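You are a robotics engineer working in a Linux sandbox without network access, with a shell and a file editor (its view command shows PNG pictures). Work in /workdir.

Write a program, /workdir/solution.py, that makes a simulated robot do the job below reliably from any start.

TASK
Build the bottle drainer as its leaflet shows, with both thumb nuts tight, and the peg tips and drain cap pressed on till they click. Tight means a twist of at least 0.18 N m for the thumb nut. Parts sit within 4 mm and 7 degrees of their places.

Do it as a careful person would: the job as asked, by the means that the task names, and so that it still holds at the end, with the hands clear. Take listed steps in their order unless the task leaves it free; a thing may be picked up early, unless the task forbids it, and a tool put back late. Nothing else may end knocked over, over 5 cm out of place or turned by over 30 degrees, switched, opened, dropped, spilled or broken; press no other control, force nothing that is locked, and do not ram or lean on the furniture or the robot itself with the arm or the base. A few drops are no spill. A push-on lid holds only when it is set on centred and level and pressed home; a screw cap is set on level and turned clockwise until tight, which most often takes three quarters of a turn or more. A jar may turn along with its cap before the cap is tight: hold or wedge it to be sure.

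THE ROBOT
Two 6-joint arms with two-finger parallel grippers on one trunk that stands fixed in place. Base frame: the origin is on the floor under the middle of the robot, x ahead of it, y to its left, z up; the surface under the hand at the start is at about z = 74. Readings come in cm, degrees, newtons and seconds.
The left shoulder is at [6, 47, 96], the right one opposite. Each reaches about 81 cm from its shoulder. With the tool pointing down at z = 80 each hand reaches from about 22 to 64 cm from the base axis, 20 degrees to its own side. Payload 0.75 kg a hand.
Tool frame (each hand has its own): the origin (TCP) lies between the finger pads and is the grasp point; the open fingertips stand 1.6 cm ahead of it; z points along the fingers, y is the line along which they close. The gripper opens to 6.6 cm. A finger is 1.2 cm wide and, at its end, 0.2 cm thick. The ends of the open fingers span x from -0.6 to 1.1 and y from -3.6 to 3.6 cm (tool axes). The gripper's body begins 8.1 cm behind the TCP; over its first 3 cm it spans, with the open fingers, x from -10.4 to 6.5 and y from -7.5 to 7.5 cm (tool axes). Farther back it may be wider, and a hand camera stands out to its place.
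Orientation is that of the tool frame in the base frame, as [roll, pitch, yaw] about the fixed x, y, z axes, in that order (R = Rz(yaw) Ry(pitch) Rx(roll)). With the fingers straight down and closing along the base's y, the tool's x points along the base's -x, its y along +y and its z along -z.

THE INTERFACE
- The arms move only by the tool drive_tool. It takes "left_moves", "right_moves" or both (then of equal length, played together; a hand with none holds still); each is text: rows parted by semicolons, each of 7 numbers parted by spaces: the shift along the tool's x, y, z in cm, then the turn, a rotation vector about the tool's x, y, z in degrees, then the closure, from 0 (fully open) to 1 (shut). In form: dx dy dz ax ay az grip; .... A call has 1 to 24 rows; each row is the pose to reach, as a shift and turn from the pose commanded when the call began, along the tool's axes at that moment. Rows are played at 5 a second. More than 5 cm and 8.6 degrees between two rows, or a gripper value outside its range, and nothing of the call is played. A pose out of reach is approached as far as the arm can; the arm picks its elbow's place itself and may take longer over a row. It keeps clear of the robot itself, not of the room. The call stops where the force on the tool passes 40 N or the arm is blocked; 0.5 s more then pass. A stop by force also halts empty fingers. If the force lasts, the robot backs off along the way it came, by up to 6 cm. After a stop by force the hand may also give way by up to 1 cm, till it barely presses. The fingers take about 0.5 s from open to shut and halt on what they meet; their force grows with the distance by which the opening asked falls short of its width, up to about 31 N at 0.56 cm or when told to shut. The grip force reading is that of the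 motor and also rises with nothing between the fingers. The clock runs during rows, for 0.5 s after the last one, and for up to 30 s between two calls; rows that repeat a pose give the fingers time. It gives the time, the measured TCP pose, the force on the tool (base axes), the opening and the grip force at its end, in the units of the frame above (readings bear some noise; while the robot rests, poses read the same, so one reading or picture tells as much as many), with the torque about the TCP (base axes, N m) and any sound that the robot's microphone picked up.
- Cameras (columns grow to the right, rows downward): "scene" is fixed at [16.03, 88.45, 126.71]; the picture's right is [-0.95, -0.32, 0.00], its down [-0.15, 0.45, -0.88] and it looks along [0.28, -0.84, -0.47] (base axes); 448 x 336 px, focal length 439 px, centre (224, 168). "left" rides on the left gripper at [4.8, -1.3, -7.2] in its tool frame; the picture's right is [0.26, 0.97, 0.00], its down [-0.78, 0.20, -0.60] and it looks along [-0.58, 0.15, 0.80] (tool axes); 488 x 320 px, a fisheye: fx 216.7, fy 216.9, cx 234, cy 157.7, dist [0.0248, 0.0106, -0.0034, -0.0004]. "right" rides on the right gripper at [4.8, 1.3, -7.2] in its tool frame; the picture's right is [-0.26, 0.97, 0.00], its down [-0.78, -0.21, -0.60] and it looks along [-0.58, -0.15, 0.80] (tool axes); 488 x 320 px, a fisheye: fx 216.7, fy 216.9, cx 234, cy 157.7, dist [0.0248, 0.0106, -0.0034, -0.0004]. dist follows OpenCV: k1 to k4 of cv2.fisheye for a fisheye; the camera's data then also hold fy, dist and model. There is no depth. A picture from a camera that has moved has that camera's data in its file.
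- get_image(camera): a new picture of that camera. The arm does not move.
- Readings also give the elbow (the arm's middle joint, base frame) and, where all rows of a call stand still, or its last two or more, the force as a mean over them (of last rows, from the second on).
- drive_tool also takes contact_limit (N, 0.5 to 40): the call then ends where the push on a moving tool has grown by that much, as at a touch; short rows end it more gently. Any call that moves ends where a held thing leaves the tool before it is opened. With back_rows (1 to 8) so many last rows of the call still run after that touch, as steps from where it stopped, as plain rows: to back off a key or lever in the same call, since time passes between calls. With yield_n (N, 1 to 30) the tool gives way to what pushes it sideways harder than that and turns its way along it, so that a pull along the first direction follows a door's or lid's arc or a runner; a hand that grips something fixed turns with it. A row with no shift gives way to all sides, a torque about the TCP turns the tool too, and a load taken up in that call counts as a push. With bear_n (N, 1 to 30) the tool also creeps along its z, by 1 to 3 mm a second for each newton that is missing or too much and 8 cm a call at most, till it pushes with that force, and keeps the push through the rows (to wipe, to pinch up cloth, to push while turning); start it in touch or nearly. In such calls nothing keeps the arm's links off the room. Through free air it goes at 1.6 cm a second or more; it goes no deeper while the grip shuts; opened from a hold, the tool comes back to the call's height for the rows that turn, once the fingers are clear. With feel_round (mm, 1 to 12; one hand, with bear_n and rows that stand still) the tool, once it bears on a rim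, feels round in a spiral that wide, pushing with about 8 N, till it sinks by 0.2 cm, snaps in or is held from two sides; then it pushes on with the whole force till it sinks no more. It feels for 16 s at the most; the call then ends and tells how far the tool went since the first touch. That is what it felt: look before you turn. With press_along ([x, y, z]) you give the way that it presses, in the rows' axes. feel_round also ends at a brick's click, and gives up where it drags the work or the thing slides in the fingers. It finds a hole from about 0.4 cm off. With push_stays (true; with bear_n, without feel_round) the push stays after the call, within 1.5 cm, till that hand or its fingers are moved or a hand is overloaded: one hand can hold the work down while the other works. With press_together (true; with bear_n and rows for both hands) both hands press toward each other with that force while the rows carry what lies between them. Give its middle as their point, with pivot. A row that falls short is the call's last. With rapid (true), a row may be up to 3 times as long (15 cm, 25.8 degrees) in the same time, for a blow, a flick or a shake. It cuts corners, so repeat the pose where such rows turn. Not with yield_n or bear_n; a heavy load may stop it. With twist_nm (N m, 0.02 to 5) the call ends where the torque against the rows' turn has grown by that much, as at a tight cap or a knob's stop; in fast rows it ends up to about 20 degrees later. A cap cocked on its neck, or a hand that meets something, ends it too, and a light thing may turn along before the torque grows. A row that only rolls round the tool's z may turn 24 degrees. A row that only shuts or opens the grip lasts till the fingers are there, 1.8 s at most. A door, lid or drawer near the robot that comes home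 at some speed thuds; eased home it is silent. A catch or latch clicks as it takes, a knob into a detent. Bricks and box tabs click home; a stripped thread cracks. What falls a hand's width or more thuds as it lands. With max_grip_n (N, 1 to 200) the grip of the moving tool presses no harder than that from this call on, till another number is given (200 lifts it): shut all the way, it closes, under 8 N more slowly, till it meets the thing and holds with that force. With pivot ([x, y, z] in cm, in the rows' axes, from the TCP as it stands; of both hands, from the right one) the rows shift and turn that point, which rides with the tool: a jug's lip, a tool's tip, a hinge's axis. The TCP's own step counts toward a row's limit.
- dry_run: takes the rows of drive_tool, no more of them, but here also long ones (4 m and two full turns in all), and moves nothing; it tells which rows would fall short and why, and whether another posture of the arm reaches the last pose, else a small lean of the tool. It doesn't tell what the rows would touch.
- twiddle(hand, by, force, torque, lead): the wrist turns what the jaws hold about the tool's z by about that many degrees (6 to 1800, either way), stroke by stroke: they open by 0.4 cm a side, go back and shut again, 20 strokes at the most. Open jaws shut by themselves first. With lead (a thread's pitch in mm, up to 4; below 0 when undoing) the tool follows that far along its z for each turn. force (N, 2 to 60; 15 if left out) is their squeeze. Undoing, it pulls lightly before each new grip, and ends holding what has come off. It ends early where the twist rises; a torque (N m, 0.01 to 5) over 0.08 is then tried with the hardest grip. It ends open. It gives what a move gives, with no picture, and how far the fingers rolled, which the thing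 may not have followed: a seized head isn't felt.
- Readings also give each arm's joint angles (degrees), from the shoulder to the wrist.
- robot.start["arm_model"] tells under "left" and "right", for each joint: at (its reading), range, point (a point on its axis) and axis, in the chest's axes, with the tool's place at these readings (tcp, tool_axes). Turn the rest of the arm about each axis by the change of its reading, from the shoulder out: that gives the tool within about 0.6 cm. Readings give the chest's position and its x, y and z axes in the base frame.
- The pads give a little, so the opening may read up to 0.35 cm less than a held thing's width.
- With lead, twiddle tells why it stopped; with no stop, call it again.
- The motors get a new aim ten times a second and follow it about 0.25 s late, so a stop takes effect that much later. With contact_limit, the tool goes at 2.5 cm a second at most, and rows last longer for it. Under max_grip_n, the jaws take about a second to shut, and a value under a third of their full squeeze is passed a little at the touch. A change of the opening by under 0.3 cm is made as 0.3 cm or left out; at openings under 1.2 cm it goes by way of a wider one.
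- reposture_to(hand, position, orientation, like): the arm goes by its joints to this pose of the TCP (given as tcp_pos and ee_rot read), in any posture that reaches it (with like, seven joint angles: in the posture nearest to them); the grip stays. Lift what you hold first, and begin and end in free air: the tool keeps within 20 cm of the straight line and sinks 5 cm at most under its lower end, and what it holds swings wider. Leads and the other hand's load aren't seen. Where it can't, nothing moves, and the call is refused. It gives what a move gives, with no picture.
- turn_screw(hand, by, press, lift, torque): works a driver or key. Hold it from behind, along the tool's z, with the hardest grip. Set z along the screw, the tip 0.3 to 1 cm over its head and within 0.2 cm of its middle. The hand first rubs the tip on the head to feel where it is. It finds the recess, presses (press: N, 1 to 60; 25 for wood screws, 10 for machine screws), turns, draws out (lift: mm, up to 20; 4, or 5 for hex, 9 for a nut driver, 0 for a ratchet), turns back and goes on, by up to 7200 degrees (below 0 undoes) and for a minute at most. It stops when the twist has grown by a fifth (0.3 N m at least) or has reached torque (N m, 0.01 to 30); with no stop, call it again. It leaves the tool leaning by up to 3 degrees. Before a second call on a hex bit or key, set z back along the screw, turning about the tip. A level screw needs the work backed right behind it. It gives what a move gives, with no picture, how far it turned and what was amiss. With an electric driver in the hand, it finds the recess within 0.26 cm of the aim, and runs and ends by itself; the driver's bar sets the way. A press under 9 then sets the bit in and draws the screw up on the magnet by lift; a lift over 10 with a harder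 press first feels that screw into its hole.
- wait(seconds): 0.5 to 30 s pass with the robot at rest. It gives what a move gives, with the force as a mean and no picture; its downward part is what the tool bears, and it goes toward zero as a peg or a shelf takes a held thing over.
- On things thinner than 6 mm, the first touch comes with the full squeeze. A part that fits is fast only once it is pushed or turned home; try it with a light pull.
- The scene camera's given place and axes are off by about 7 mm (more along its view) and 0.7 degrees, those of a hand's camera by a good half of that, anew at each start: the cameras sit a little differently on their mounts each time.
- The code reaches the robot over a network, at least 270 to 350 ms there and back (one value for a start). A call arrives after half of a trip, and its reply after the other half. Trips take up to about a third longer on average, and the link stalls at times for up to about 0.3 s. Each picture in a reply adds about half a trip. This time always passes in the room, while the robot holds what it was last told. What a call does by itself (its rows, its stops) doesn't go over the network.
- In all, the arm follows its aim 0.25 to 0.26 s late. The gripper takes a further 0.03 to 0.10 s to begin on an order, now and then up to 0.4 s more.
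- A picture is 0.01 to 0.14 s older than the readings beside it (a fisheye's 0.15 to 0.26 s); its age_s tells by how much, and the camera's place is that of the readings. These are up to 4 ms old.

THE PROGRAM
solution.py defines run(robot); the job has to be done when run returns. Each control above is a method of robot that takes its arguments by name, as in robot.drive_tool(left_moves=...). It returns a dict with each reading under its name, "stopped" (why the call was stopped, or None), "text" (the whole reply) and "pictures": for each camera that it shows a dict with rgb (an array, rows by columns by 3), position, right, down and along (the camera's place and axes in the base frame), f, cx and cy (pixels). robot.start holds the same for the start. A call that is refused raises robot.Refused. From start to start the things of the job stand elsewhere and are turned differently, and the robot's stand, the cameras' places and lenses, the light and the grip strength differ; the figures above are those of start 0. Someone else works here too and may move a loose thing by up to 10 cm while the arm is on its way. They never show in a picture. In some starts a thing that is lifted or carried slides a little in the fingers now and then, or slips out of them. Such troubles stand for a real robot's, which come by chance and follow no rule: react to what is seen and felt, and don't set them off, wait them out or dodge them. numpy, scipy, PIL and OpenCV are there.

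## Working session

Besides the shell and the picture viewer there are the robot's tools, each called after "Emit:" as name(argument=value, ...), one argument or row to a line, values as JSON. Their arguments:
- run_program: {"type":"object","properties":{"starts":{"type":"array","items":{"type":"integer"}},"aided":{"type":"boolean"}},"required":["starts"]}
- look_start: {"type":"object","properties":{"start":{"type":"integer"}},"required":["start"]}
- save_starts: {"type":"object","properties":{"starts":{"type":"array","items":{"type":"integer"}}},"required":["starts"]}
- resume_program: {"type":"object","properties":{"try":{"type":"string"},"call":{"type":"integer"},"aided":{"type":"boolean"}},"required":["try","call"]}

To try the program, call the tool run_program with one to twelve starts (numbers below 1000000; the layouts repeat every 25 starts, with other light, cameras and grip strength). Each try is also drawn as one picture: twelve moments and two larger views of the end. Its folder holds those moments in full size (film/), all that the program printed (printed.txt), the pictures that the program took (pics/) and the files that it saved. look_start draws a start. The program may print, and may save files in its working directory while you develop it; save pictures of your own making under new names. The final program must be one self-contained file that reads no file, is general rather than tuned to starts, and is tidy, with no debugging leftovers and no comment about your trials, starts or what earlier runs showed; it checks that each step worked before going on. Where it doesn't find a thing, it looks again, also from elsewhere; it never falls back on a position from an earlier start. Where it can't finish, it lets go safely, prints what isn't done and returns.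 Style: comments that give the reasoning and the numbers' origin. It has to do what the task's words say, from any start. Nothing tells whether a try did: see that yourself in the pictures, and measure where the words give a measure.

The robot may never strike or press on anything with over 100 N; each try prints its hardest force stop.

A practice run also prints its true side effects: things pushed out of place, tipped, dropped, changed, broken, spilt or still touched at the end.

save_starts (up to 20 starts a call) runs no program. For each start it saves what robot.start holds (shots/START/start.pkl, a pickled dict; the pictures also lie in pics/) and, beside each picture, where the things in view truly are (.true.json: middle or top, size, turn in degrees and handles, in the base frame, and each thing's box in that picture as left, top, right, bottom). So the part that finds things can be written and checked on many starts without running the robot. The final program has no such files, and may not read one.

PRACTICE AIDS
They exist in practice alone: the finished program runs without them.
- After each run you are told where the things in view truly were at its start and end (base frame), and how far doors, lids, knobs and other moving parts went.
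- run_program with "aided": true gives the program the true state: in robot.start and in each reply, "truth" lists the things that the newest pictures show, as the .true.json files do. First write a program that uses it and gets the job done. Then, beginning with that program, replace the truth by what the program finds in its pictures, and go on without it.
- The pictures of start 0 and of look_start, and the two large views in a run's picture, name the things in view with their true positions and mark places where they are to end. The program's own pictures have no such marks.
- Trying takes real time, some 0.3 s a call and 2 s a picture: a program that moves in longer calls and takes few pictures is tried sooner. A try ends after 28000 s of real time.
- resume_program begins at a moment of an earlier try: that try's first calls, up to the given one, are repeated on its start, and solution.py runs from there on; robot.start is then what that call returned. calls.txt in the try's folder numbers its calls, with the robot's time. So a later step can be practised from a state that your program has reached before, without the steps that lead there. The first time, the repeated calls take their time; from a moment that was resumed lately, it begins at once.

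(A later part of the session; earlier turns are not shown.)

```bash
cd /workdir; cat src/h_rig.py src/i_plan.py
```

```text
# ---------------------------------------------------------------- moving and looking

LEVERS = np.array([1.1, 1.1, 0.7, 0.4, 0.45, 0.25])  # about the cm that a degree of each joint moves the hand
GAZE = unit(np.array([-0.27, 0, 1]))  # from the camera to the free part of its picture, just past the fingertips
FINE = 3, 3, 2, 1.5, 1, 0.8  # spreads for a fit of the base from a good guess
BASE_FOUND = 0.5  # true fits of the base meet 0.5 to 0.9 of its edges, false ones under 0.45


def span(a, b):
    return norm((a - b) * LEVERS)


def displacement(a, b):
    """About how far the base's ends move from one of its poses to another."""
    return norm(six(inv(a) @ b) * (1, 1, 0, 0, 0, 0.25))


class Rig:
    """Both arms in the scene: free ways for them, and pictures that keep them calibrated."""

    def __init__(self, robot):
        self.robot = robot
        self.arms = [Arm(robot, 'left'), Arm(robot, 'right')]
        self.scene = Scene()
        self.sightings, self.stands = [], []
        self.whim, self.dice = 0.0, np.random.default_rng(1)  # after a failure, chance varies the views and the grasps

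    def other(self, arm):
        return self.arms[arm is self.arms[0]]

    def obstacles(self, arm=None, but=()):
        """All that an arm could meet; without an arm, all but the arms."""
        pieces = self.scene.room() + self.scene.pieces(but)
        if arm:
            other = self.other(arm)
            pieces += other.pieces()
            if other.held and other.held not in but:
                pieces += other.held.kind.solid.at(other.part())
        return Solid(pieces)

    @staticmethod
    def clearance(arm, path, solid, width, kind=None, grasp=None):
        centres, radii = arm.balls(path, width, kind, grasp)
        return solid.distance(centres, 4.0, radii).min(1)

    def find_way(self, arm, goal, margin):
        """Joint angles that lead to the goal, directly or out, across and in, closer together near things."""
        solid, ends = self.obstacles(arm), np.array([arm.goal, goal])
        bulk = max(arm.width, OPENING * (1 - arm.closure)), arm.held and arm.held.kind, arm.grasp
        at_ends = self.clearance(arm, ends, solid, *bulk)
        if at_ends[1] < -0.3:
            return None

        def leg(a, b):
            path = np.linspace(a, b, int(span(a, b) / 1.2) + 2)
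            gap = self.clearance(arm, path, solid, *bulk)
            needed = np.minimum((at_ends - 0.15 + 0.08 * min(margin, 2) * span(path[:, None], ends)).min(1), margin)
            return np.c_[path, gap] if (gap >= needed).all() and (arm.slack(path) >= min(arm.slack(ends).min(), 0) - 1).all() else None

        def exits(q):
            yield leg(q, q)
            for rise in (4, 9, 15, 23):
                straight = np.clip(arm.solve(shift(rise * EZ) @ arm.tool(q)), JOINT_LOW, JOINT_HIGH)
                swung = q - (0, np.degrees(rise / norm(arm.tool(q)[:3, 3] - arm.shoulder)), 0, 0, 0, 0)
                back = np.clip(arm.solve(arm.tool(q) @ shift(-rise * EZ)), JOINT_LOW, JOINT_HIGH)
                aslant = arm.solve(shift(apply(turn('z', np.arange(0, 360, 60)), (3 + rise / 3, 0, rise))) @ arm.tool(q))
                ways = [leg(q, end) for end in (straight, swung, back)]
                if all(way is None for way in ways):
                    ways = [leg(q, end) for end in aslant]
                yield from (way for way in ways if way is not None)

        way = leg(*ends)
        if way is None:
            pairs = sorted(product(exits(ends[0]), exits(ends[1])),
                           key=lambda pair: 1.2 * sum(map(len, pair)) + span(pair[0][-1, :6], pair[1][-1, :6]))
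            way = next((np.r_[up, across, down[::-1]] for up, down in pairs
                        if (across := leg(up[-1, :6], down[-1, :6])) is not None), None)
        if way is None:
            return None
        # The arm cuts corners by a part of a row's length, so rows are no longer than the room to spare.
        rows = np.r_[0, np.cumsum(span(way[1:, :6], way[:-1, :6]) / np.clip(1.3 * way[1:, 6], 1, 5) + 1e-6)]
        at = np.linspace(0, rows[-1], int(rows[-1]) + 2)[1:]
        return np.stack([np.interp(at, rows, angles) for angles in way[:, :6].T], -1)

    def travel(self, arm, goal, rest=0, alone=False):
        """Bring an arm to joint angles by a free way, if need be by way of home or after sending the other one there."""
        other = self.other(arm)
        way = self.find_way(arm, goal, 3.5) if arm.held else None  # a part may come to hang lower than it was taken
        way = self.find_way(arm, goal, 2.0) if way is None else way
        if way is None and not alone and not other.held and span(other.goal, self.home(other)) > 3:
            for margin in (2.0, 0.6, 0.15):
                if (aside := self.find_way(other, self.home(other), margin)) is not None:
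                    other.follow(aside)
                    way = self.find_way(arm, goal, 2.0)
                    break
        for margin in (0.6, 0.15):
            way = self.find_way(arm, goal, margin) if way is None else way
        if way is not None:
            arm.follow(way, rest)
        elif min(span(arm.goal, self.home(arm)), span(goal, self.home(arm))) > 3:
            self.travel(arm, self.home(arm), 0, alone)
            self.travel(arm, goal, rest, alone)
        else:
            raise Failed('no free way for the %s arm' % arm.side)

    @staticmethod
    def home(arm):
        """Before its own shoulder and high up, where an arm is in nobody's way."""
        return arm.solve(shift(33, 50 * arm.sign, 106) @ attitude(0, 0, 0))

    def make_room(self, arm, path, *bulk):
        """Send the other arm home unless it is well clear of this one along a path."""
        other = self.other(arm)
        if self.clearance(arm, np.array(path), Solid(other.pieces()), *bulk).min() < 3:
            self.travel(other, self.home(other))

    def snap(self, arm, searching=False, anywhere=False):
        """Take a picture. If the base shows in it, it corrects the calibration and the camera's own pose.

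        Unless searching, the step in hand was planned for the base where it stood, and fails if that has moved.
        """
        scene, picture = self.scene, Picture(arm)
        picture.free = free_pixels(picture)
        picture.other_arm = self.other(arm).pieces()
        held = [piece for each in self.arms if each.held for piece in each.held.kind.solid.at(each.part())]
        hidden = partial(Solid(scene.pieces([scene.base]) + held + picture.other_arm).hides, margin=0.15)
        before = scene.base.pose
        if anywhere:
            T, share, information = spot_base(picture)
        else:
            guess, seek = inv(picture.camera) @ before, seek_base if scene.mat is None else chase_base
            T, share, information = fit_base(picture, guess, FINE, hidden)
            if 0 <= share < BASE_FOUND and (sought := seek(picture, guess, hidden))[1] > max(share + 0.1, BASE_FOUND):
                T, share, information = sought
        picture.share = share
        if share > (BASE_FOUND + 0.05 if anywhere else 0.3):
            found = picture.camera @ T
            if not self.stands or scene.mat is not None and share > BASE_FOUND and displacement(before, found) > 0.6:
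                self.stands.append(np.r_[found[:2, 3], heading(found[:3, 0])])
            picture.sighting = T, sighting_weights(information)
            self.sightings.append((arm, picture.q, len(self.stands) - 1, *picture.sighting))
            calibrate(self.arms, self.sightings, self.stands)
            scene.move_base(flat(*self.stands[-1]))
            if not searching and displacement(before, scene.base.pose) > 2:
                raise Failed('the base has been moved')
        self.settle([picture])
        return picture

    def settle(self, pictures):
        """Bring the cameras' poses up to date with the calibration, and each in line with its own view of the base."""
        for picture in pictures:
            picture.camera = picture.arm.tool(picture.q) @ picture.arm.eye()
            if picture.sighting:
                seen, weights = picture.sighting
                miss = six(inv(picture.camera) @ self.scene.base.pose @ inv(seen))
                if norm(weights @ miss) < 15:
                    picture.camera = picture.camera @ pose(MODEL_NOISE ** 2 * (weights.T @ weights @ miss))

    def base_touched(self):
        """The base lies loose, so after each touch its stand is measured anew."""
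        self.stands.append(self.stands[-1].copy())

    def look_down(self, arm, x, y, roll, tilt=0, swing=0, height=98):
        """Look at a spot of the table from above all things, leaning as far as the reach asks for."""
        x, y, roll = (x, y, roll) + self.whim * self.dice.uniform(-1, 1, 3) * (4, 4, 20)
        spot = np.array([x, y, TABLE])
        R = attitude(np.arange(tilt, 85, 3), heading(spot - arm.shoulder) + swing, roll)
        gaze, eye = apply(R, GAZE), apply(R, arm.eye()[:3, 3])
        T = shift(spot - eye - gaze * (height + eye[:, 2:] - TABLE) / np.maximum(-gaze[:, 2:], 0.2)) @ R
        q = arm.solve(T)
        good = (arm.slack(q) > 2) & (T[:, 0, 3] > 22) & (self.clearance(arm, q, self.obstacles(), OPENING) > 2)
        if good.any():
            self.make_room(arm, q[good][:1], OPENING)
            self.travel(arm, q[good][0], rest=2)
        return good.any()

    def survey(self):
        """Find the base, calibrate both arms on it from many postures, and find the parts in the same pictures."""
        pictures = []
        for arm in self.arms:
            arm.reposture(self.home(arm))
            arm.goal = arm.q
        for arm in self.arms:
            s = arm.sign
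            for x, y, roll, height in ((56, 0, 0, 106), (52, 6, -70, 102), (52, 6, 70, 102)):
                self.look_down(arm, x, s * y, s * roll, height=height)
                pictures.append(self.snap(arm, searching=True, anywhere=True))
            if not any(sighting[0] is arm for sighting in self.sightings):
                raise Failed('the base was not found')
            x0, y0, _ = self.stands[0]
            for x, y, roll, tilt, swing in (
                    (-4, 10, 140, 0, 0), (-24, 12, 100, 0, 0), (-22, 36, 60, 0, 0), (0, 34, 90, 0, 0),
                    (12, 30, 10, 0, 0), (12, 8, 20, 0, 0), (-5, 8, 0, 30, 35), (-12, 4, 0, 0, 0),
                    (-26, 14, 0, 0, 0), (-20, 36, 0, 10, 0), (-4, 30, -20, 20, 0), (6, 32, -80, 0, 0),
                    (-5, 8, -30, 30, -35), (-14, 20, -90, 0, 0), (-4, 10, -140, 0, 0), (10, 6, -120, 0, 0)):
                if self.look_down(arm, x0 + x, y0 + s * y, s * roll, tilt, s * swing):
                    pictures.append(self.snap(arm, searching=True))
            self.travel(arm, self.home(arm))
        self.settle(pictures)
        self.scene.survey(pictures)
        self.pictures = pictures  # DEV

    def observe(self, arm, points, earlier=(), busy=(), but=()):
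        """A close picture of some points, from as far round from the earlier pictures' sides as can be.

        The hand keeps clear of the pieces in busy as well: where the other arm is going to be.
        """
        middle = points.mean(0)
        tilt, swing, roll, distance = grid(np.arange(0, 76, 15), np.arange(-100, 101, 20), np.arange(-135, 136, 45),
                                           (20, 25, 32, 42))
        R = attitude(tilt, heading(middle - arm.shoulder) + swing, roll)
        eyes = middle - distance[:, None] * apply(R, GAZE)
        q = arm.solve(shift(eyes - apply(R, arm.eye()[:3, 3])) @ R)
        q, eyes, distance = (each[(arm.slack(q) > 2) & (eyes[:, 2] > TABLE + 14)] for each in (q, eyes, distance))
        solid, sight = self.obstacles(arm), unit(eyes - middle)
        # A view tells the place across its line of sight: add up what all views tell, and judge the weakest way.
        told = sum((np.eye(3) - np.outer(unit(v), unit(v))) * (20 / norm(v)) ** 2
                   for v in (picture.camera[:3, 3] - middle for picture in earlier))
        shown = 1 - np.mean([self.obstacles(arm, but).hides(eyes, point) for point in points], 0)
        told = told + (np.eye(3) - sight[:, :, None] * sight[:, None]) * ((20 * shown / distance) ** 2)[:, None, None]
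        cost = np.log(np.trace(inv(told + 0.05 * np.eye(3)), axis1=1, axis2=2)) - shown + 0.003 * span(q, arm.goal)
        q = q[np.argsort(cost)]
        free = ((self.clearance(arm, q, solid, OPENING) > 3)
                & (self.clearance(arm, q, Solid(self.other(arm).pieces() + list(busy)), OPENING) > 3))
        if not free.any():
            raise Failed('no place to look from')
        arm.jaws(OPENING, rows=0)
        self.travel(arm, q[free][0], rest=2, alone=True)
        return self.snap(arm)
# ---------------------------------------------------------------- grasps
# A grasp is the tool's pose in the part's frame. The shoulders stand so far apart that the hands reach most
# of the table only leaning, so each kind has grasps with many leans; a negative one has the camera on top.
LEANS = np.arange(-60, 81, 5.0)


def pinch(at, floor, lean, depth):
    """Fingers that close along the y axis of a frame on its z axis, and reach down to the height floor.

    Their tips, 1.8 cm wide, reach so far past the axis that it runs through their lowest corner, but at most depth.
    """
    c, s = np.cos(np.radians(lean)), abs(np.sin(np.radians(lean)))
    beyond = np.minimum(np.maximum(0.9 * c / (s + 1e-9), 0.9), depth)
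    return at @ shift(0, 0, floor + beyond * c + 0.9 * s) @ attitude(lean, 0, 0) @ shift(0, 0, beyond - 1.7)


class Handling:
    """How a kind is held and fitted.

    spots: (frame, floor, width, extra cost) of its pinches; places: its poses on the base; entry: how far above
    its place it first meets its seat; push: the force that takes it home (N); depth: as for pinch, small for a low
    part, which only the fingers' ends touch.
    """

    def __init__(self, spots, places=(), entry=0.0, push=0.0, depth=1.7):
        self.places, self.entry, self.push = list(places), entry, push
        self.grasps = np.concatenate([pinch(at, floor, LEANS, depth) for at, floor, _, _ in spots])
        self.widths = np.repeat([width for _, _, width, _ in spots], len(LEANS))
        self.costs = np.concatenate([cost + (LEANS / 55) ** 2 + 0.25 * (LEANS < 0) for *_, cost in spots])


HERE, ACROSS = np.eye(4), turn('z', 90)
HANDLING = {
    BASE: Handling([(shift(*xy, 0) @ turn('z', yaw), 1.3, 2.15, 0) for xy in PEG_SOCKETS[0][::2]
                    for yaw in range(0, 360, 20)]),
    CAP: Handling([(HERE, 0.4, 2.4, 0), (HERE, 0.8, 2.4, 0.4)], [shift(*SPOUT[0][0], 1.4)], 1.25, 8, 0.85),
    POST: Handling([(HERE, floor, 1.2, 0) for floor in (12.5, 10, 7.5)]
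                   + [(turn('z', yaw), 15.2, 0.6, 2) for yaw in range(0, 90, 15)],
                   [shift(*xy, FLOOR) for xy in POST_SOCKETS[0]], 3.4, 8),
    BAR: Handling([(shift(x, 0, 0), 0.2, 1.4, (x / 6) ** 2) for x in range(-6, 7, 2)],
                  [shift(0, POST_SOCKETS[0][0][1], FLOOR + 15)], 2.0, 4),
    NUT: Handling([(HERE, 0.35, 2.8, 0)], [shift(*xy, FLOOR + 16) for xy in POST_SOCKETS[0]], 1.25, 3, 0.65),
    BOX: Handling([(ACROSS @ shift(x, 0, 0), 4.6, 5.2, abs(x) / 6) for x in (-2.2, 0, 2.2)],
                  [shift(*SEAT[0][0], FLOOR)], 1.3, 8),
    DIVIDER: Handling([(ACROSS @ shift(x, 0, 0), floor, 0.4, abs(x) / 6) for x in (-1.8, 0, 1.8) for floor in (6.4, 3.5)],
                      [shift(*SEAT[0][0], FLOOR + 0.35)], 6.85, 6),
    HOOP: Handling([(shift(0, 0, 8.5) @ turn('x', swing), -0.6, 1.2, (swing / 45) ** 2) for swing in range(-45, 46, 15)]
                   + [(shift(x, 0, 0), 6.7, 0.6, 2) for x in (-3.5, 3.5)],
                   [shift(x, -2.495, FLOOR) @ ACROSS for x, _ in HOOP_SOCKETS[0][::2]], 1.7, 6),
    PEG: Handling([(HERE, 10, 1.2, 0.3), (HERE, 8.6, 1.2, 0), (HERE, 5.5, 1.2, 0.1)],
                  [shift(*xy, FLOOR) for xy in PEG_SOCKETS[0]], 2.5, 8),
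    TIP: Handling([(HERE, 0.4, 1.9, 0)], [shift(*xy, FLOOR + 11.8) for xy in PEG_SOCKETS[0]], 1.1, 8, 1.0),
}
ORDER = CAP, POST, BAR, NUT, BOX, DIVIDER, HOOP, PEG, TIP  # the leaflet's steps
AWKWARD = 3.2  # the cost of a hold that leans far and has hardly any room
WIDE, AJAR = 1.8, 0.9  # how much wider than a part the fingers open to take it, and to let it go
Leg = namedtuple('Leg', 'arm number grasp width start end')  # one arm carries a part from a pose to another


class Planner(Rig):
    """Chooses arms, grasps and meeting places by their cost: little lean, room to spare, joints off their limits."""

    @staticmethod
    def grasps(arm, kind):
        """A kind's grasps, with the one that the hand has as it was last measured."""
        grasps = HANDLING[kind].grasps.copy()
        if arm.held and arm.held.kind is kind:
            grasps[arm.leg.number] = inv(arm.grasp)
        return grasps

    def holds(self, arm, kind, T, solid, taking, rise=3.0, step=15):
        """Costs of all grasps (columns) on a part at T, for each turn that leaves it looking the same (rows)."""
        handling = HANDLING[kind]
        poses = T @ turn('z', np.arange(0, 360, kind.period or step))
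        tools = poses[:, None] @ self.grasps(arm, kind)
        q = arm.solve(np.array([tools, shift(rise * EZ) @ tools] + [tools @ shift(-2 * EZ)] * (taking and step > 3)))
        slack = arm.slack(q).min(0)
        cost, good = np.full(slack.shape, np.inf), slack > (0.5 if taking else 2)
        for width in set(handling.widths[good.any(0)]):
            these = good & (handling.widths == width)
            gap = self.clearance(arm, q[:, these].reshape(-1, 6), solid, width + (WIDE if taking else AJAR))
            gap = gap.reshape(len(q), -1)
            cost[these] = np.where(gap.min(0) > (0.15 if step > 3 else -0.2),
                                   (0.6 / (np.maximum(gap, -0.2) + 0.3)).mean(0) + 4 / (slack[these] + 3), np.inf)
        if taking and not kind.period and step > 3 and good.any() and cost.min() == np.inf:  # there may be a narrow gap
            return self.holds(arm, kind, T, solid, taking, rise, 3)
        return cost + handling.costs + self.whim * self.dice.random(len(handling.costs)), poses

    def best_holds(self, arm, kind, T, solid, taking, rise=3.0):
        """For each grasp its least cost over the part's turns, and the part's pose that goes with it."""
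        cost, poses = self.holds(arm, kind, T, solid, taking, rise)
        return cost.min(0), poses[cost.argmin(0)]

    def takes(self, arm, thing, solid):
        """The best holds on a thing where it lies; once it is in a hand, there is only the hold it has."""
        if thing.pose is not None:
            return self.best_holds(arm, thing.kind, thing.pose, solid, True)
        cost = np.full(len(HANDLING[thing.kind].costs), np.inf)
        if arm.held is thing:
            cost[arm.leg.number] = 0
        return cost, [None] * len(cost)

    def free_spots(self, thing, near, count, keep_out=()):
        """Poses on the mat, nearest to a point first, with room for a small part and the fingers round it."""
        x, y = grid(np.arange(-18.5, 17), np.arange(-35, 36))
        spots = apply(self.scene.mat, np.c_[x, y, 0 * x])
        solid = Solid(self.scene.pieces([thing]) + list(keep_out))
        room = 2.2 + thing.kind.solid.halves[0, :2].max()
        spots = spots[(solid.distance(spots + 0.3 * EZ, 9.0) > room) & (solid.distance(spots + 7 * EZ, 9.0) > room + 2)]
        chosen = []
        for spot in spots[np.argsort(norm(spots[:, :2] - near[:2]))]:
            if len(chosen) < count and all(norm(spot - other[:3, 3]) > 4 for other in chosen):
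                chosen.append(shift(spot))
        return chosen

    def route(self, thing, goal, rise):
        """The cheapest way to bring a thing to a goal: (cost, legs).

        Two legs meet on the table if the part is small, else in the air.
        """
        kind, solid = thing.kind, self.obstacles(but=[thing])
        handling = HANDLING[kind]
        takes = {arm: self.takes(arm, thing, solid) for arm in self.arms}
        puts = {arm: self.best_holds(arm, kind, goal, solid, False, rise) for arm in self.arms}

        def leg(arm, take, put):
            k = np.argmin(take[0] + put[0])
            return take[0][k] + put[0][k], [Leg(arm, k, handling.grasps[k], handling.widths[k], take[1][k], put[1][k])]

        best = min((leg(arm, takes[arm], puts[arm]) for arm in self.arms), key=lambda route: route[0])
        if best[0] > 3.5 and kind.height < 3 and kind.period == 0:
            for k, spot in enumerate(self.free_spots(thing, np.array([34, goal[1, 3] / 3]), 25)):
                if k > 5 and best[0] < np.inf:
                    break
                first = min((leg(arm, takes[arm], self.best_holds(arm, kind, spot, solid, False))
                             for arm in self.arms), key=lambda route: route[0])
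                second = min((leg(arm, self.best_holds(arm, kind, spot, solid, True), puts[arm])
                              for arm in self.arms), key=lambda route: route[0])
                best = min(best, (0.8 + 0.2 * first[0] + second[0], first[1] + second[1]), key=lambda route: route[0])
        elif best[0] > 4 and kind is not BASE:
            for giver in self.arms:
                best = min(best, self.hand_over_route(kind, giver, takes[giver], puts[self.other(giver)], solid),
                           key=lambda route: route[0])
        return best if best[0] < np.inf else (np.inf, [])

    def hand_over_route(self, kind, giver, take, put, solid):
        """The best two grasps that leave room for each other, and a pose in the air where both arms reach them."""
        handling, taker = HANDLING[kind], self.other(giver)
        turns, width = turn('z', np.arange(0, 360, kind.period or 90)), handling.widths[0]
        first, second, way = grid(np.flatnonzero(take[0] < np.inf), np.flatnonzero(put[0] < np.inf), np.arange(len(turns)))
        best = np.inf, []
        if not len(first):
            return best
        given, taken = self.grasps(giver, kind)[first], turns[way] @ handling.grasps[second]
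        balls = hand(taker.sign, width + WIDE)[1]
        gap = hand(giver.sign, width)[0].distance(
            apply(inv(given) @ taken, balls[:, :3]), 4.0, balls[:, 3] + ramp(-balls[:, 2], 0, 8) * 1.5).min(1)
        cost = np.where(gap > 0.7, 2.5 + 0.4 * take[0][first] + 1.5 * put[0][second] + 0.5 / (abs(gap) + 0.1), np.inf)
        x, y, height, yaw = grid((34, 40), (-8, 0, 8), (6, 12, 18), np.arange(0, 360, 15))
        meetings = flat(x, y, yaw, height)
        for k in [k for k in np.argsort(cost)[:25] if cost[k] < np.inf]:
            if cost[k] + 0.3 > best[0]:
                break
            q = [arm.solve(np.array([tool, tool @ shift(-5 * EZ)]))
                 for arm, tool in ((giver, meetings @ given[k]), (taker, meetings @ taken[k]))]
            slack = Arm.slack(np.concatenate(q)).min(0)
            good = np.flatnonzero(slack > 3)
            if len(good):
                room = np.minimum(self.clearance(giver, q[0][0, good], solid, width + WIDE, kind, inv(given[k])),
                                  self.clearance(taker, q[1][0, good], solid, width + WIDE))
                total = np.where(room > 3, cost[k] + 4 / slack[good] + height[good] / 60, np.inf)
                if total.min() < best[0]:
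                    T, i, j = meetings[good[total.argmin()]], first[k], second[k]
                    best = total.min(), [
                        Leg(giver, i, given[k], handling.widths[i], take[1][i], T),
                        Leg(taker, j, handling.grasps[j], handling.widths[j], T @ turns[way[k]], put[1][j])]
        return best

    def cost_later(self, thing, T, base):
        """The cost of taking a thing from T once all that comes before it is built on the base at that pose."""
        built = [piece for kind in ORDER[:ORDER.index(thing.kind)] for place in HANDLING[kind].places
                 for piece in kind.solid.at(base @ place)]
        solid = Solid(self.obstacles(but=[thing] + self.scene.built()).pieces + BASE.solid.at(base) + built)
        return min(self.holds(arm, thing.kind, T, solid, True)[0].min() for arm in self.arms)

    def parking(self, thing, base, keep_out):
        """A route to a free spot from which the thing can be taken easily when its turn comes."""
        routes = []
        for spot in self.free_spots(thing, np.array([34, thing.pose[1, 3]]), 12, keep_out):
            if len(routes) < 3 and (later := self.cost_later(thing, spot, base)) < AWKWARD:
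                cost, legs = self.route(thing, spot, 2)
                routes += [(cost + 2 * later, legs)] * bool(legs)
        return min(routes, key=lambda route: route[0], default=(np.inf, []))[1]

    def base_goal(self):
        """Where to slide the base so that the hands reach it better, what lies in that way, and the way's space."""
        scene, best = self.scene, (np.inf,)
        start = scene.base.pose
        others = [thing for thing in scene.things if thing not in scene.built() and thing.holder is None]
        for pull, side in zip(*grid(np.arange(0, 25), np.arange(-4, 5))):
            goal = shift(-pull, side, 0) @ start
            if abs(side) > pull / 3 or goal[0, 3] - RIM[2][1] < scene.mat[0, 3] - MAT.solid.halves[0, 0] + 2:
                continue
            space = Solid(block(*RIM[2], 0, 3, shift(-pull * f, side * f, 0) @ start) for f in (0.3, 0.65, 1))
            still = Solid([block(*RIM[2], 0, 3, start)])
            met = []
            for thing in others:
                balls = apply(thing.pose, thing.kind.balls[:, :3]), 4.0, thing.kind.balls[:, 3]
                if space.distance(*balls).min() < min(1.6, still.distance(*balls).min() - 0.1):
                    met.append(thing)
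            if all(thing.kind in (CAP, NUT, TIP, BOX) for thing in met):
                cost = max(norm(goal[:2, 3] - arm.shoulder[:2]) for arm in self.arms)
                best = min(best, (max(cost - 55, 0) ** 2 / 15 + len(met) + 0.05 * pull + 1.5 * (pull > 0), goal, met, space.pieces),
                           key=lambda choice: choice[0])
        return best[1:]
```

```bash
cd /workdir; cat src/j_hands.py src/k_fit.py
```

```text
# ---------------------------------------------------------------- handling parts

class Hands(Planner):
    """Takes, carries and lets go of parts."""
    last_place = None  # where a hand last went for something

    def stand_off(self, arm, tool, solid, width):
        """The best pose near a grip to come from or go to, with the open fingers sliding in their own plane."""
        angle, length = grid(np.arange(-60, 61, 15), (4, 5, 7, 10))
        ways = -length[:, None] * (tool @ turn('y', angle))[:, :3, 2]
        q = arm.solve(shift(np.linspace(ways / 8, ways, 8)) @ tool)
        gap = self.clearance(arm, q.reshape(-1, 6), solid, width).reshape(8, -1)
        merit = (10 * np.minimum(gap.min(0), 0.3) + np.minimum(gap[-1], 1.5) + np.minimum(arm.slack(q).min(0), 0)
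                 - 0.1 * abs(length - 5) - abs(angle) / 100 + 0.5 * ways[:, 2] / length)
        return shift(ways[merit.argmax()]) @ tool

    def fit_held(self, arm, pictures, slip):
        """Fit the part in a hand. It may have slid down between the fingers, or swung about the line between them."""
        kind, cover = arm.held.kind, Solid(self.scene.pieces())
        pivot = arm.tool() @ turn('y', heading(arm.tool()[2, 2::-2]))  # its z points up
        sizes = 0.3, 0.06, 0.3, 0.8, 4, 6 if arm.leg.width == 0.6 else 1.2  # held by a stud or wire, it may spin
        guesses = [shift(-drop * EZ) for drop in np.arange(0, min(kind.height / 3, 3), 0.9)]
        guesses += [pivot @ turn('y', swing) @ inv(pivot) for swing in (-14, 14)]
        fits = [fit_thing(kind, guess @ arm.part(), pictures, sizes, pivot, cover, slip) for guess in guesses]
        say('held', np.array([fit[1] for fit in fits])) if max(fit[1] for fit in fits[1:]) > fits[0][1] + 0.02 else 0  # DEV
        return max(fits, key=lambda fit: fit[1] + 0.04 * (fit is fits[0])) + (pivot,)

    def take(self, thing, leg, giver=None):
        """Look at a part from close by, then grip it where it is seen."""
        arm, kind, width = leg.arm, thing.kind, leg.width + WIDE
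        self.last_place = leg.start[:3, 3]
        tool = leg.start @ leg.grasp
        off = self.stand_off(arm, tool, self.obstacles(giver and arm), width)
        q, way_back = arm.solve(np.array([off, tool])), (off - tool)[:3, 3]
        if not giver:
            self.make_room(arm, q, width)
        arm.jaws(width, rows=0)
        self.travel(arm, q[0], rest=2)
        picture = self.snap(arm)
        if giver:
            seen, share = self.fit_held(giver, [picture], 1.0)[:2]
            T, giver.grasp = seen @ inv(giver.part()) @ leg.start, inv(giver.tool()) @ seen
        elif kind is BASE:
            T, share = self.scene.base.pose, picture.share
        else:
            T, share, _ = fit_thing(kind, leg.start, [picture], thing.play(), None, Solid(self.scene.pieces([thing])))
        trace('take', kind, [picture], T, 'share', share, 'off', six(inv(leg.start) @ T))  # DEV
        tool = T @ leg.grasp
        if share < sure(kind):
            raise Failed('the %s is not where it was' % kind.name)
        if self.clearance(arm, arm.solve(tool[None]), self.obstacles(arm, [thing]), width) < -0.45:
            raise Failed('there is no room to grip the %s' % kind.name)
        arm.slide(shift(0.5 * way_back) @ tool, 0.7)
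        arm.creep(tool, 0.5)
        arm.grip(kind, leg.width)
        arm.leg = leg
        arm.grasp = shift((inv(arm.tool()) @ tool)[:3, 3] * (1, 0, 1)) @ inv(leg.grasp)  # the fingers centre it
        say('gripped', arm.width, six(inv(arm.tool()) @ tool)[:3])  # DEV

    def lift(self, thing, leg):
        """Draw a part straight up: at least 3 cm, which frees it from its rack, and up to 6.5 cm where the arm can."""
        arm = leg.arm
        arm.held, thing.origin, thing.pose = thing, thing.pose, None
        q = arm.solve(shift(np.arange(0.5, 6.6, 0.5)[:, None] * leg.start[:3, 2]) @ arm.tool(arm.goal))
        gap = self.clearance(arm, q, self.obstacles(arm), leg.width)
        good = (arm.slack(q) > 0) & (gap > min(gap[5], 2) - 0.1) | (np.arange(len(q)) < 6)
        arm.follow(q[:good.cumprod().sum()])

    def let_go(self, arm, thing):
        """Open the fingers a little and draw the hand off the thing."""
        width = arm.width + 0.1 + AJAR
        solid = Solid(self.obstacles(arm, [thing]).pieces + thing.kind.solid.at(arm.part()))
        arm.jaws(width)
        arm.held = None
        arm.slide(self.stand_off(arm, arm.tool(arm.goal), solid, width), 0.8, rest=1)

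    def hand_over(self, thing, first, second):
        giver = first.arm
        q = giver.solve(first.end @ inv(giver.grasp))
        self.make_room(giver, [q], first.width, thing.kind, giver.grasp)
        self.travel(giver, q)
        self.take(thing, second._replace(start=giver.part() @ inv(first.end) @ second.start), giver)
        second.arm.held = thing
        self.let_go(giver, thing)

    def set_down(self, thing, leg):
        arm, tool = leg.arm, leg.end @ inv(leg.arm.grasp)
        self.make_room(arm, [arm.solve(tool)], leg.width + AJAR)
        self.travel(arm, arm.solve(shift(1.5 * EZ) @ tool))
        arm.slide(shift(-0.05 * EZ) @ tool, 0.4, rest=1)
        self.let_go(arm, thing)
        thing.pose, thing.holder = leg.end, None

    def fetch(self, thing, legs):
        """Follow a route until the part is in the hand of its last leg."""
        if not legs:
            raise Failed('no hand can take the %s there' % thing.kind.name)
        if thing.pose is not None:
            self.take(thing, legs[0])
            self.lift(thing, legs[0])
        if len(legs) == 2 and legs[0].end[2, 3] > TABLE + 1:
            self.hand_over(thing, *legs)
        elif len(legs) == 2:
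            self.set_down(thing, legs[0])
            self.fetch(thing, legs[1:])
        return legs[-1]

    def put_away(self, arm):
        """Set the part in a hand down: where it lay, or on a free spot of the mat."""
        thing = arm.held
        spots = self.free_spots(thing, np.array([36, 15 * arm.sign]), 10)
        if thing.holder is None and self.scene.is_free(thing.kind, thing.origin):
            spots.insert(0, thing.origin)
        legs = next((legs for spot in spots if (legs := self.route(thing, spot, 2)[1])), [])
        self.set_down(thing, self.fetch(thing, legs))
        self.last_place = thing.pose[:3, 3]

    def slide_base(self):
        """Draw the base nearer by one of its sockets, after moving small parts out of its way."""
        goal, in_the_way, space = self.base_goal()
        base = self.scene.base
        if displacement(goal, base.pose) < 1:
            return
        for thing in in_the_way:
            self.set_down(thing, self.fetch(thing, self.parking(thing, goal, space)))
        legs = self.route(base, goal, 3)[1]
        if not legs:
            return
        leg, = legs
        self.take(base, leg)
        self.make_room(leg.arm, leg.arm.line(goal @ leg.grasp, 2), leg.width)
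        leg.arm.slide(goal @ leg.grasp, 0.4)
        self.base_touched()
        moved = leg.arm.tool() @ leg.arm.grasp
        self.stands[-1] = np.r_[moved[:2, 3], heading(moved[:3, 0])]
        self.scene.move_base(flat(*self.stands[-1]))
        leg.arm.follow([leg.arm.q])
        self.let_go(leg.arm, base)
        for roll in (60, -60):
            self.look_down(leg.arm, *moved[:2, 3], roll)
            self.snap(leg.arm, searching=True)
        say('slid', goal[:2, 3], moved[:2, 3], heading(moved[:3, 0]), self.stands[-2:])  # DEV

    def bring_forward(self):
        """Move the small parts that the finished rail would cut off."""
        base = self.scene.base.pose
        for thing in self.scene.of(NUT) + self.scene.of(BOX) + self.scene.of(TIP):
            if self.cost_later(thing, thing.pose, base) > AWKWARD + 1 and (legs := self.parking(thing, base, ())):
                self.set_down(thing, self.fetch(thing, legs))
# ---------------------------------------------------------------- fitting parts

FEET = {BAR: ((-12, 0, 0), (12, 0, 0)), HOOP: ((-3.75, 0, 0), (3.75, 0, 0))}  # all others enter with their middle
RESTS_ON = {BAR: POST, NUT: POST, DIVIDER: BOX, TIP: PEG}
CLICKING = CAP, TIP
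TWIST = 0.25  # N m: the 0.18 that the task asks for, and a margin for the arm's rough sense of torque
KNOB = HANDLING[NUT].widths[0]
NOTCH = 4  # degrees between the poses of a stroke; on a seated nut each of them adds about 0.04 N m


def leeway(kind):
    """How far over its place a part counts as set in: the task's 4 mm, and for a nut its thread besides."""
    return 1.0 if kind is NUT else 0.4


class Fitter(Hands):
    """Puts the part in a hand in its place on the base."""

    def tool_at(self, arm, place, height):
        """The tool pose that holds the part at a height over its place."""
        return shift(height * EZ) @ self.scene.base.pose @ place @ inv(arm.grasp)

    @staticmethod
    def height(arm, place):
        return arm.part()[2, 3] - TABLE - place[2, 3]

    def sight_in(self, arm, place):
        """Measure with both hands' cameras where the part in the hand and its seat truly are; gives the seat."""
        kind, other, scene = arm.held.kind, self.other(arm), self.scene
        busy = arm.pieces(arm.solve(self.tool_at(arm, place, 0)))
        pictures, feet = [self.snap(arm)], FEET.get(kind, ((0, 0, 0),))
        points = np.concatenate([apply(shift(-depth * EZ) @ arm.part(), feet) for depth in (0.4, 0.8)])
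        for _ in range(2):
            pictures.append(self.observe(other, points, pictures, busy, but=[arm.held]))
            self.settle(pictures)
            T, share, doubt, pivot = self.fit_held(arm, pictures, 0.3)
            lever = (apply(pivot @ NUDGES @ inv(pivot) @ T, feet) - apply(T, feet))[..., :2] / 1e-3
            unsure = np.sqrt(np.einsum('ifk,ij,jfk->f', lever, doubt, lever).max())
            seat_seen = max(picture.share for picture in pictures) > 0.4
            trace('sight', kind, pictures, T, 'share', share, 'unsure %.3f' % unsure, 'off', six(inv(pivot) @ T @ inv(arm.part()) @ pivot))  # DEV
            if share > sure(kind) and unsure < 0.1 and (seat_seen or kind in RESTS_ON):
                break
        arm.grasp = inv(arm.tool()) @ T
        # What the part rests on has some play in its own socket, so the seat goes with it.
        goal, offsets = scene.base.pose @ place, []
        for under, foot in product(scene.of(RESTS_ON.get(kind)), apply(goal, feet)):
            if norm(foot[:2] - under.pose[:2, 3]) < 1:
                cover = Solid(scene.pieces([under]) + kind.solid.at(T))
                seen, share, _ = fit_thing(under.kind, under.pose, pictures, (0.04, 0.04, 0.03, 0.5, 0.5, 1), None, cover, 0.3)
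                offsets.append((apply(seen @ inv(under.pose), foot) - foot) * (1, 1, 0) * (share > sure(under.kind)))
                seat_seen |= share > sure(under.kind)
                say('under', share, offsets[-1][:2])  # DEV
        if not seat_seen:
            raise Failed('the seat of the %s was not seen' % kind.name)
        return inv(scene.base.pose) @ shift(np.mean(offsets or [0 * EZ], 0)) @ goal

    def enter(self, arm, place):
        """Lower the part till it has entered its seat, and look anew whenever it lands beside it; gives the seat."""
        kind = arm.held.kind
        entry = HANDLING[kind].entry
        for _ in range(3):
            arm.slide(self.tool_at(arm, place, entry + 1), 0.4, rest=2)
            seat = self.sight_in(arm, place)
            # The arm is so soft that going 1.3 cm against a rim takes only about 6 N.
            for height in (entry + 0.5, entry + 0.15, max(entry - 1.3, 0)):
                arm.creep(self.tool_at(arm, seat, height), 0.18, arm.grasp[:3, 3])
            off = (arm.part() - self.scene.base.pose @ seat)[:3, 3]
            say('in', off, 'entry', entry)  # DEV
            if off[2] < entry - 0.3 * min(entry, 2) and norm(off[:2]) < 0.8:
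                return seat
        raise Failed('the %s did not enter its seat' % kind.name)

    def press(self, arm, seat, force):
        """Push the part straight down with a force; with none, take the strain off."""
        here = arm.solve(self.tool_at(arm, seat, self.height(arm, seat) + (-0.1 if force else 0.05)))
        arm.follow([here + arm.strain(arm.part()[:3, 3], -force * EZ)], rest=2)
        say('press', force, six(inv(self.scene.base.pose @ seat) @ arm.part())[:3]) if force else 0  # DEV

    def press_home(self, arm, seat):
        """Press ever harder till the part is down, or if it is a push fit, till it is heard to click."""
        kind = arm.held.kind
        if kind not in CLICKING:
            arm.creep(self.tool_at(arm, seat, 0), 0.25, arm.grasp[:3, 3])
        for force in HANDLING[kind].push * np.linspace(1, 3, 6):
            self.press(arm, seat, force)
            if done := arm.clicks if kind in CLICKING else self.height(arm, seat) < 0.15:
                break
        self.press(arm, seat, 0)
        if not done:
            raise Failed('the %s did not go home' % kind.name)

    def is_seated(self, thing, pictures):
        self.settle(pictures)
        T, share, _ = fit_thing(thing.kind, thing.pose, pictures, (0.1, 0.1, 0.4, 2, 2, 1), None,
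                                Solid(self.scene.pieces([thing])), 0.3)
        trace('done', thing.kind, pictures[-2:], T, 'share', share, six(inv(thing.pose) @ T)[:3], 'true', true_off(thing, self.scene.base.pose))  # DEV
        return share > sure(thing.kind) and (T - thing.pose)[2, 3] < leeway(thing.kind)

    def confirm(self, thing):
        """See that a part sits in its place, in doubt from more sides; if it does not, it counts as loose again."""
        pictures = [self.snap(arm) for arm in self.arms]
        if not self.is_seated(thing, pictures):
            points = apply(thing.pose, np.outer((0.5, 1), thing.kind.height * EZ))
            for arm in self.arms:
                pictures.append(self.observe(arm, points, pictures, but=[thing]))
            if not self.is_seated(thing, pictures):
                thing.place = None
                raise Failed('the %s does not sit in its place' % thing.kind.name)

    def insert(self, thing, arm, place):
        kind, scene = thing.kind, self.scene
        self.last_place = apply(scene.base.pose, place[:3, 3])
        q = arm.solve(self.tool_at(arm, place, np.r_[0, HANDLING[kind].entry + np.arange(2, 4.6, 0.5)][:, None]))
        good = (arm.slack(q) > 1) & (self.clearance(arm, q, self.obstacles(), arm.width) > 0.3) | (np.arange(len(q)) < 2)
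        above = q[good.cumprod().sum() - 1]
        self.make_room(arm, [q[0], above], arm.width + AJAR, kind, arm.grasp)
        self.travel(arm, above)
        arm.clicks = 0
        try:
            seat = self.enter(arm, place)
            if kind is not NUT:
                self.press_home(arm, seat)
        except Failed:
            arm.slide(arm.tool(above), 0.4)
            raise
        finally:
            self.base_touched()
        scene.mount(thing, place)
        self.let_go(arm, thing)
        if kind not in CLICKING and kind is not NUT:  # a nut is looked at before every stroke
            self.confirm(thing)

    def stroke(self, nut):
        """The arm, and the tool poses in the nut's frame, for the longest clockwise stroke with little lean."""
        solid, best = self.obstacles(but=[nut]), (-np.inf,)
        for arm, (lean, grasp) in product(self.arms, zip(LEANS, HANDLING[NUT].grasps)):
            tools = turn('z', -np.arange(0, 720, NOTCH)) @ grasp
            q = arm.solve(nut.pose @ tools)
            good = (arm.slack(q) > 3) & (abs(np.gradient(q, axis=0)).max(1) < 4 * NOTCH)
            if good.any():
                good[good] = self.clearance(arm, q[good], solid, KNOB + AJAR) > 0.1
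            runs = ndimage.label(good)[0]
            longest = tools[good & (runs == np.bincount(runs, good).argmax())][:300 // NOTCH]
            if len(longest) > 4:
                best = max(best, (NOTCH * len(longest) - abs(lean), arm, longest), key=lambda choice: choice[0])
        if len(best) == 1:
            raise Failed('no hand can turn the thumb nut')
        return best[1:]

    def tighten(self, nut):
        """Turn a nut down stroke by stroke, till two readings in a row show the twist.

        The joints' friction reads as up to 0.25 N m, but it is the same in every stroke. So a first stroke with open
        fingers, and all in which the nut runs freely, tell what to take off.
        """
        arm, tools = self.stroke(nut)
        self.last_place, down = nut.pose[:3, 3], nut.pose
        self.travel(self.other(arm), self.home(self.other(arm)))
        arm.jaws(KNOB + WIDE, rows=0)
        self.travel(arm, arm.solve(self.stand_off(arm, shift(0.5 * EZ) @ down @ tools[0], self.obstacles(), KNOB + WIDE)), rest=2)
        idle, twists = [], [0]
        say('range', arm.side, NOTCH * len(tools), between(tools[0, :3, 2], -EZ))  # DEV
        for count in range(4000 // NOTCH // (len(tools) - 1)):  # the thread above the bar has some seven turns
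            self.base_touched()
            picture = self.snap(arm)
            T, share, _ = fit_thing(NUT, shift(0.3 * EZ) @ down, [picture], (0.2, 0.2, 0.15, 0, 0, 0), slip=0.5)
            trace('nut', NUT, [picture], T, share, (T - nut.pose)[:3, 3], np.array(twists[-6:]), arm.width)  # DEV
            if share < sure(NUT):
                self.confirm(nut)
                raise Failed('the thumb nut was not seen on its stud')
            down = shift((nut.pose - T)[2, 3] * EZ) @ T  # the hand aims at the seated nut, and so leans on it lightly
            if not count:
                arm.slide(shift(1.5 * EZ) @ T @ tools[0], 0.7)
            arm.creep((T + down) / 2 @ tools[0], 0.3)
            if count:
                arm.grip(NUT, KNOB)
            q, k, stride = arm.solve(down @ tools), 0, 1 if count == 1 else 3
            while k < len(q) - 1:
                stride = int(np.clip((TWIST + 0.04 - twists[-1]) / 0.04, 1, min(2 * stride, 6, len(q) - 1 - k)))
                k += stride
                arm.follow(q[k:k - stride:-2][::-1])
                reading = arm.work(q[k - 1], q[k]) / np.radians(NOTCH)
                twists.append(reading - np.median([value for at, value in idle if abs(at - k) < 6]) if count else 0)
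                if twists[-1] < 0.06:
                    idle.append((k, reading))
                if min(twists[-2:]) > TWIST:
                    say('TIGHT', count * NOTCH * (len(q) - 1), np.array(twists[-9:]), reading)  # DEV
                    arm.grasp = inv(down @ tools[k]) @ down
                    self.base_touched()
                    return self.let_go(arm, nut)
            arm.jaws(KNOB + AJAR)
            arm.follow(arm.solve(shift(0.3 * EZ) @ down @ tools[::2][::-1]), rest=1)
        raise Failed('the thumb nut did not get tight')
```

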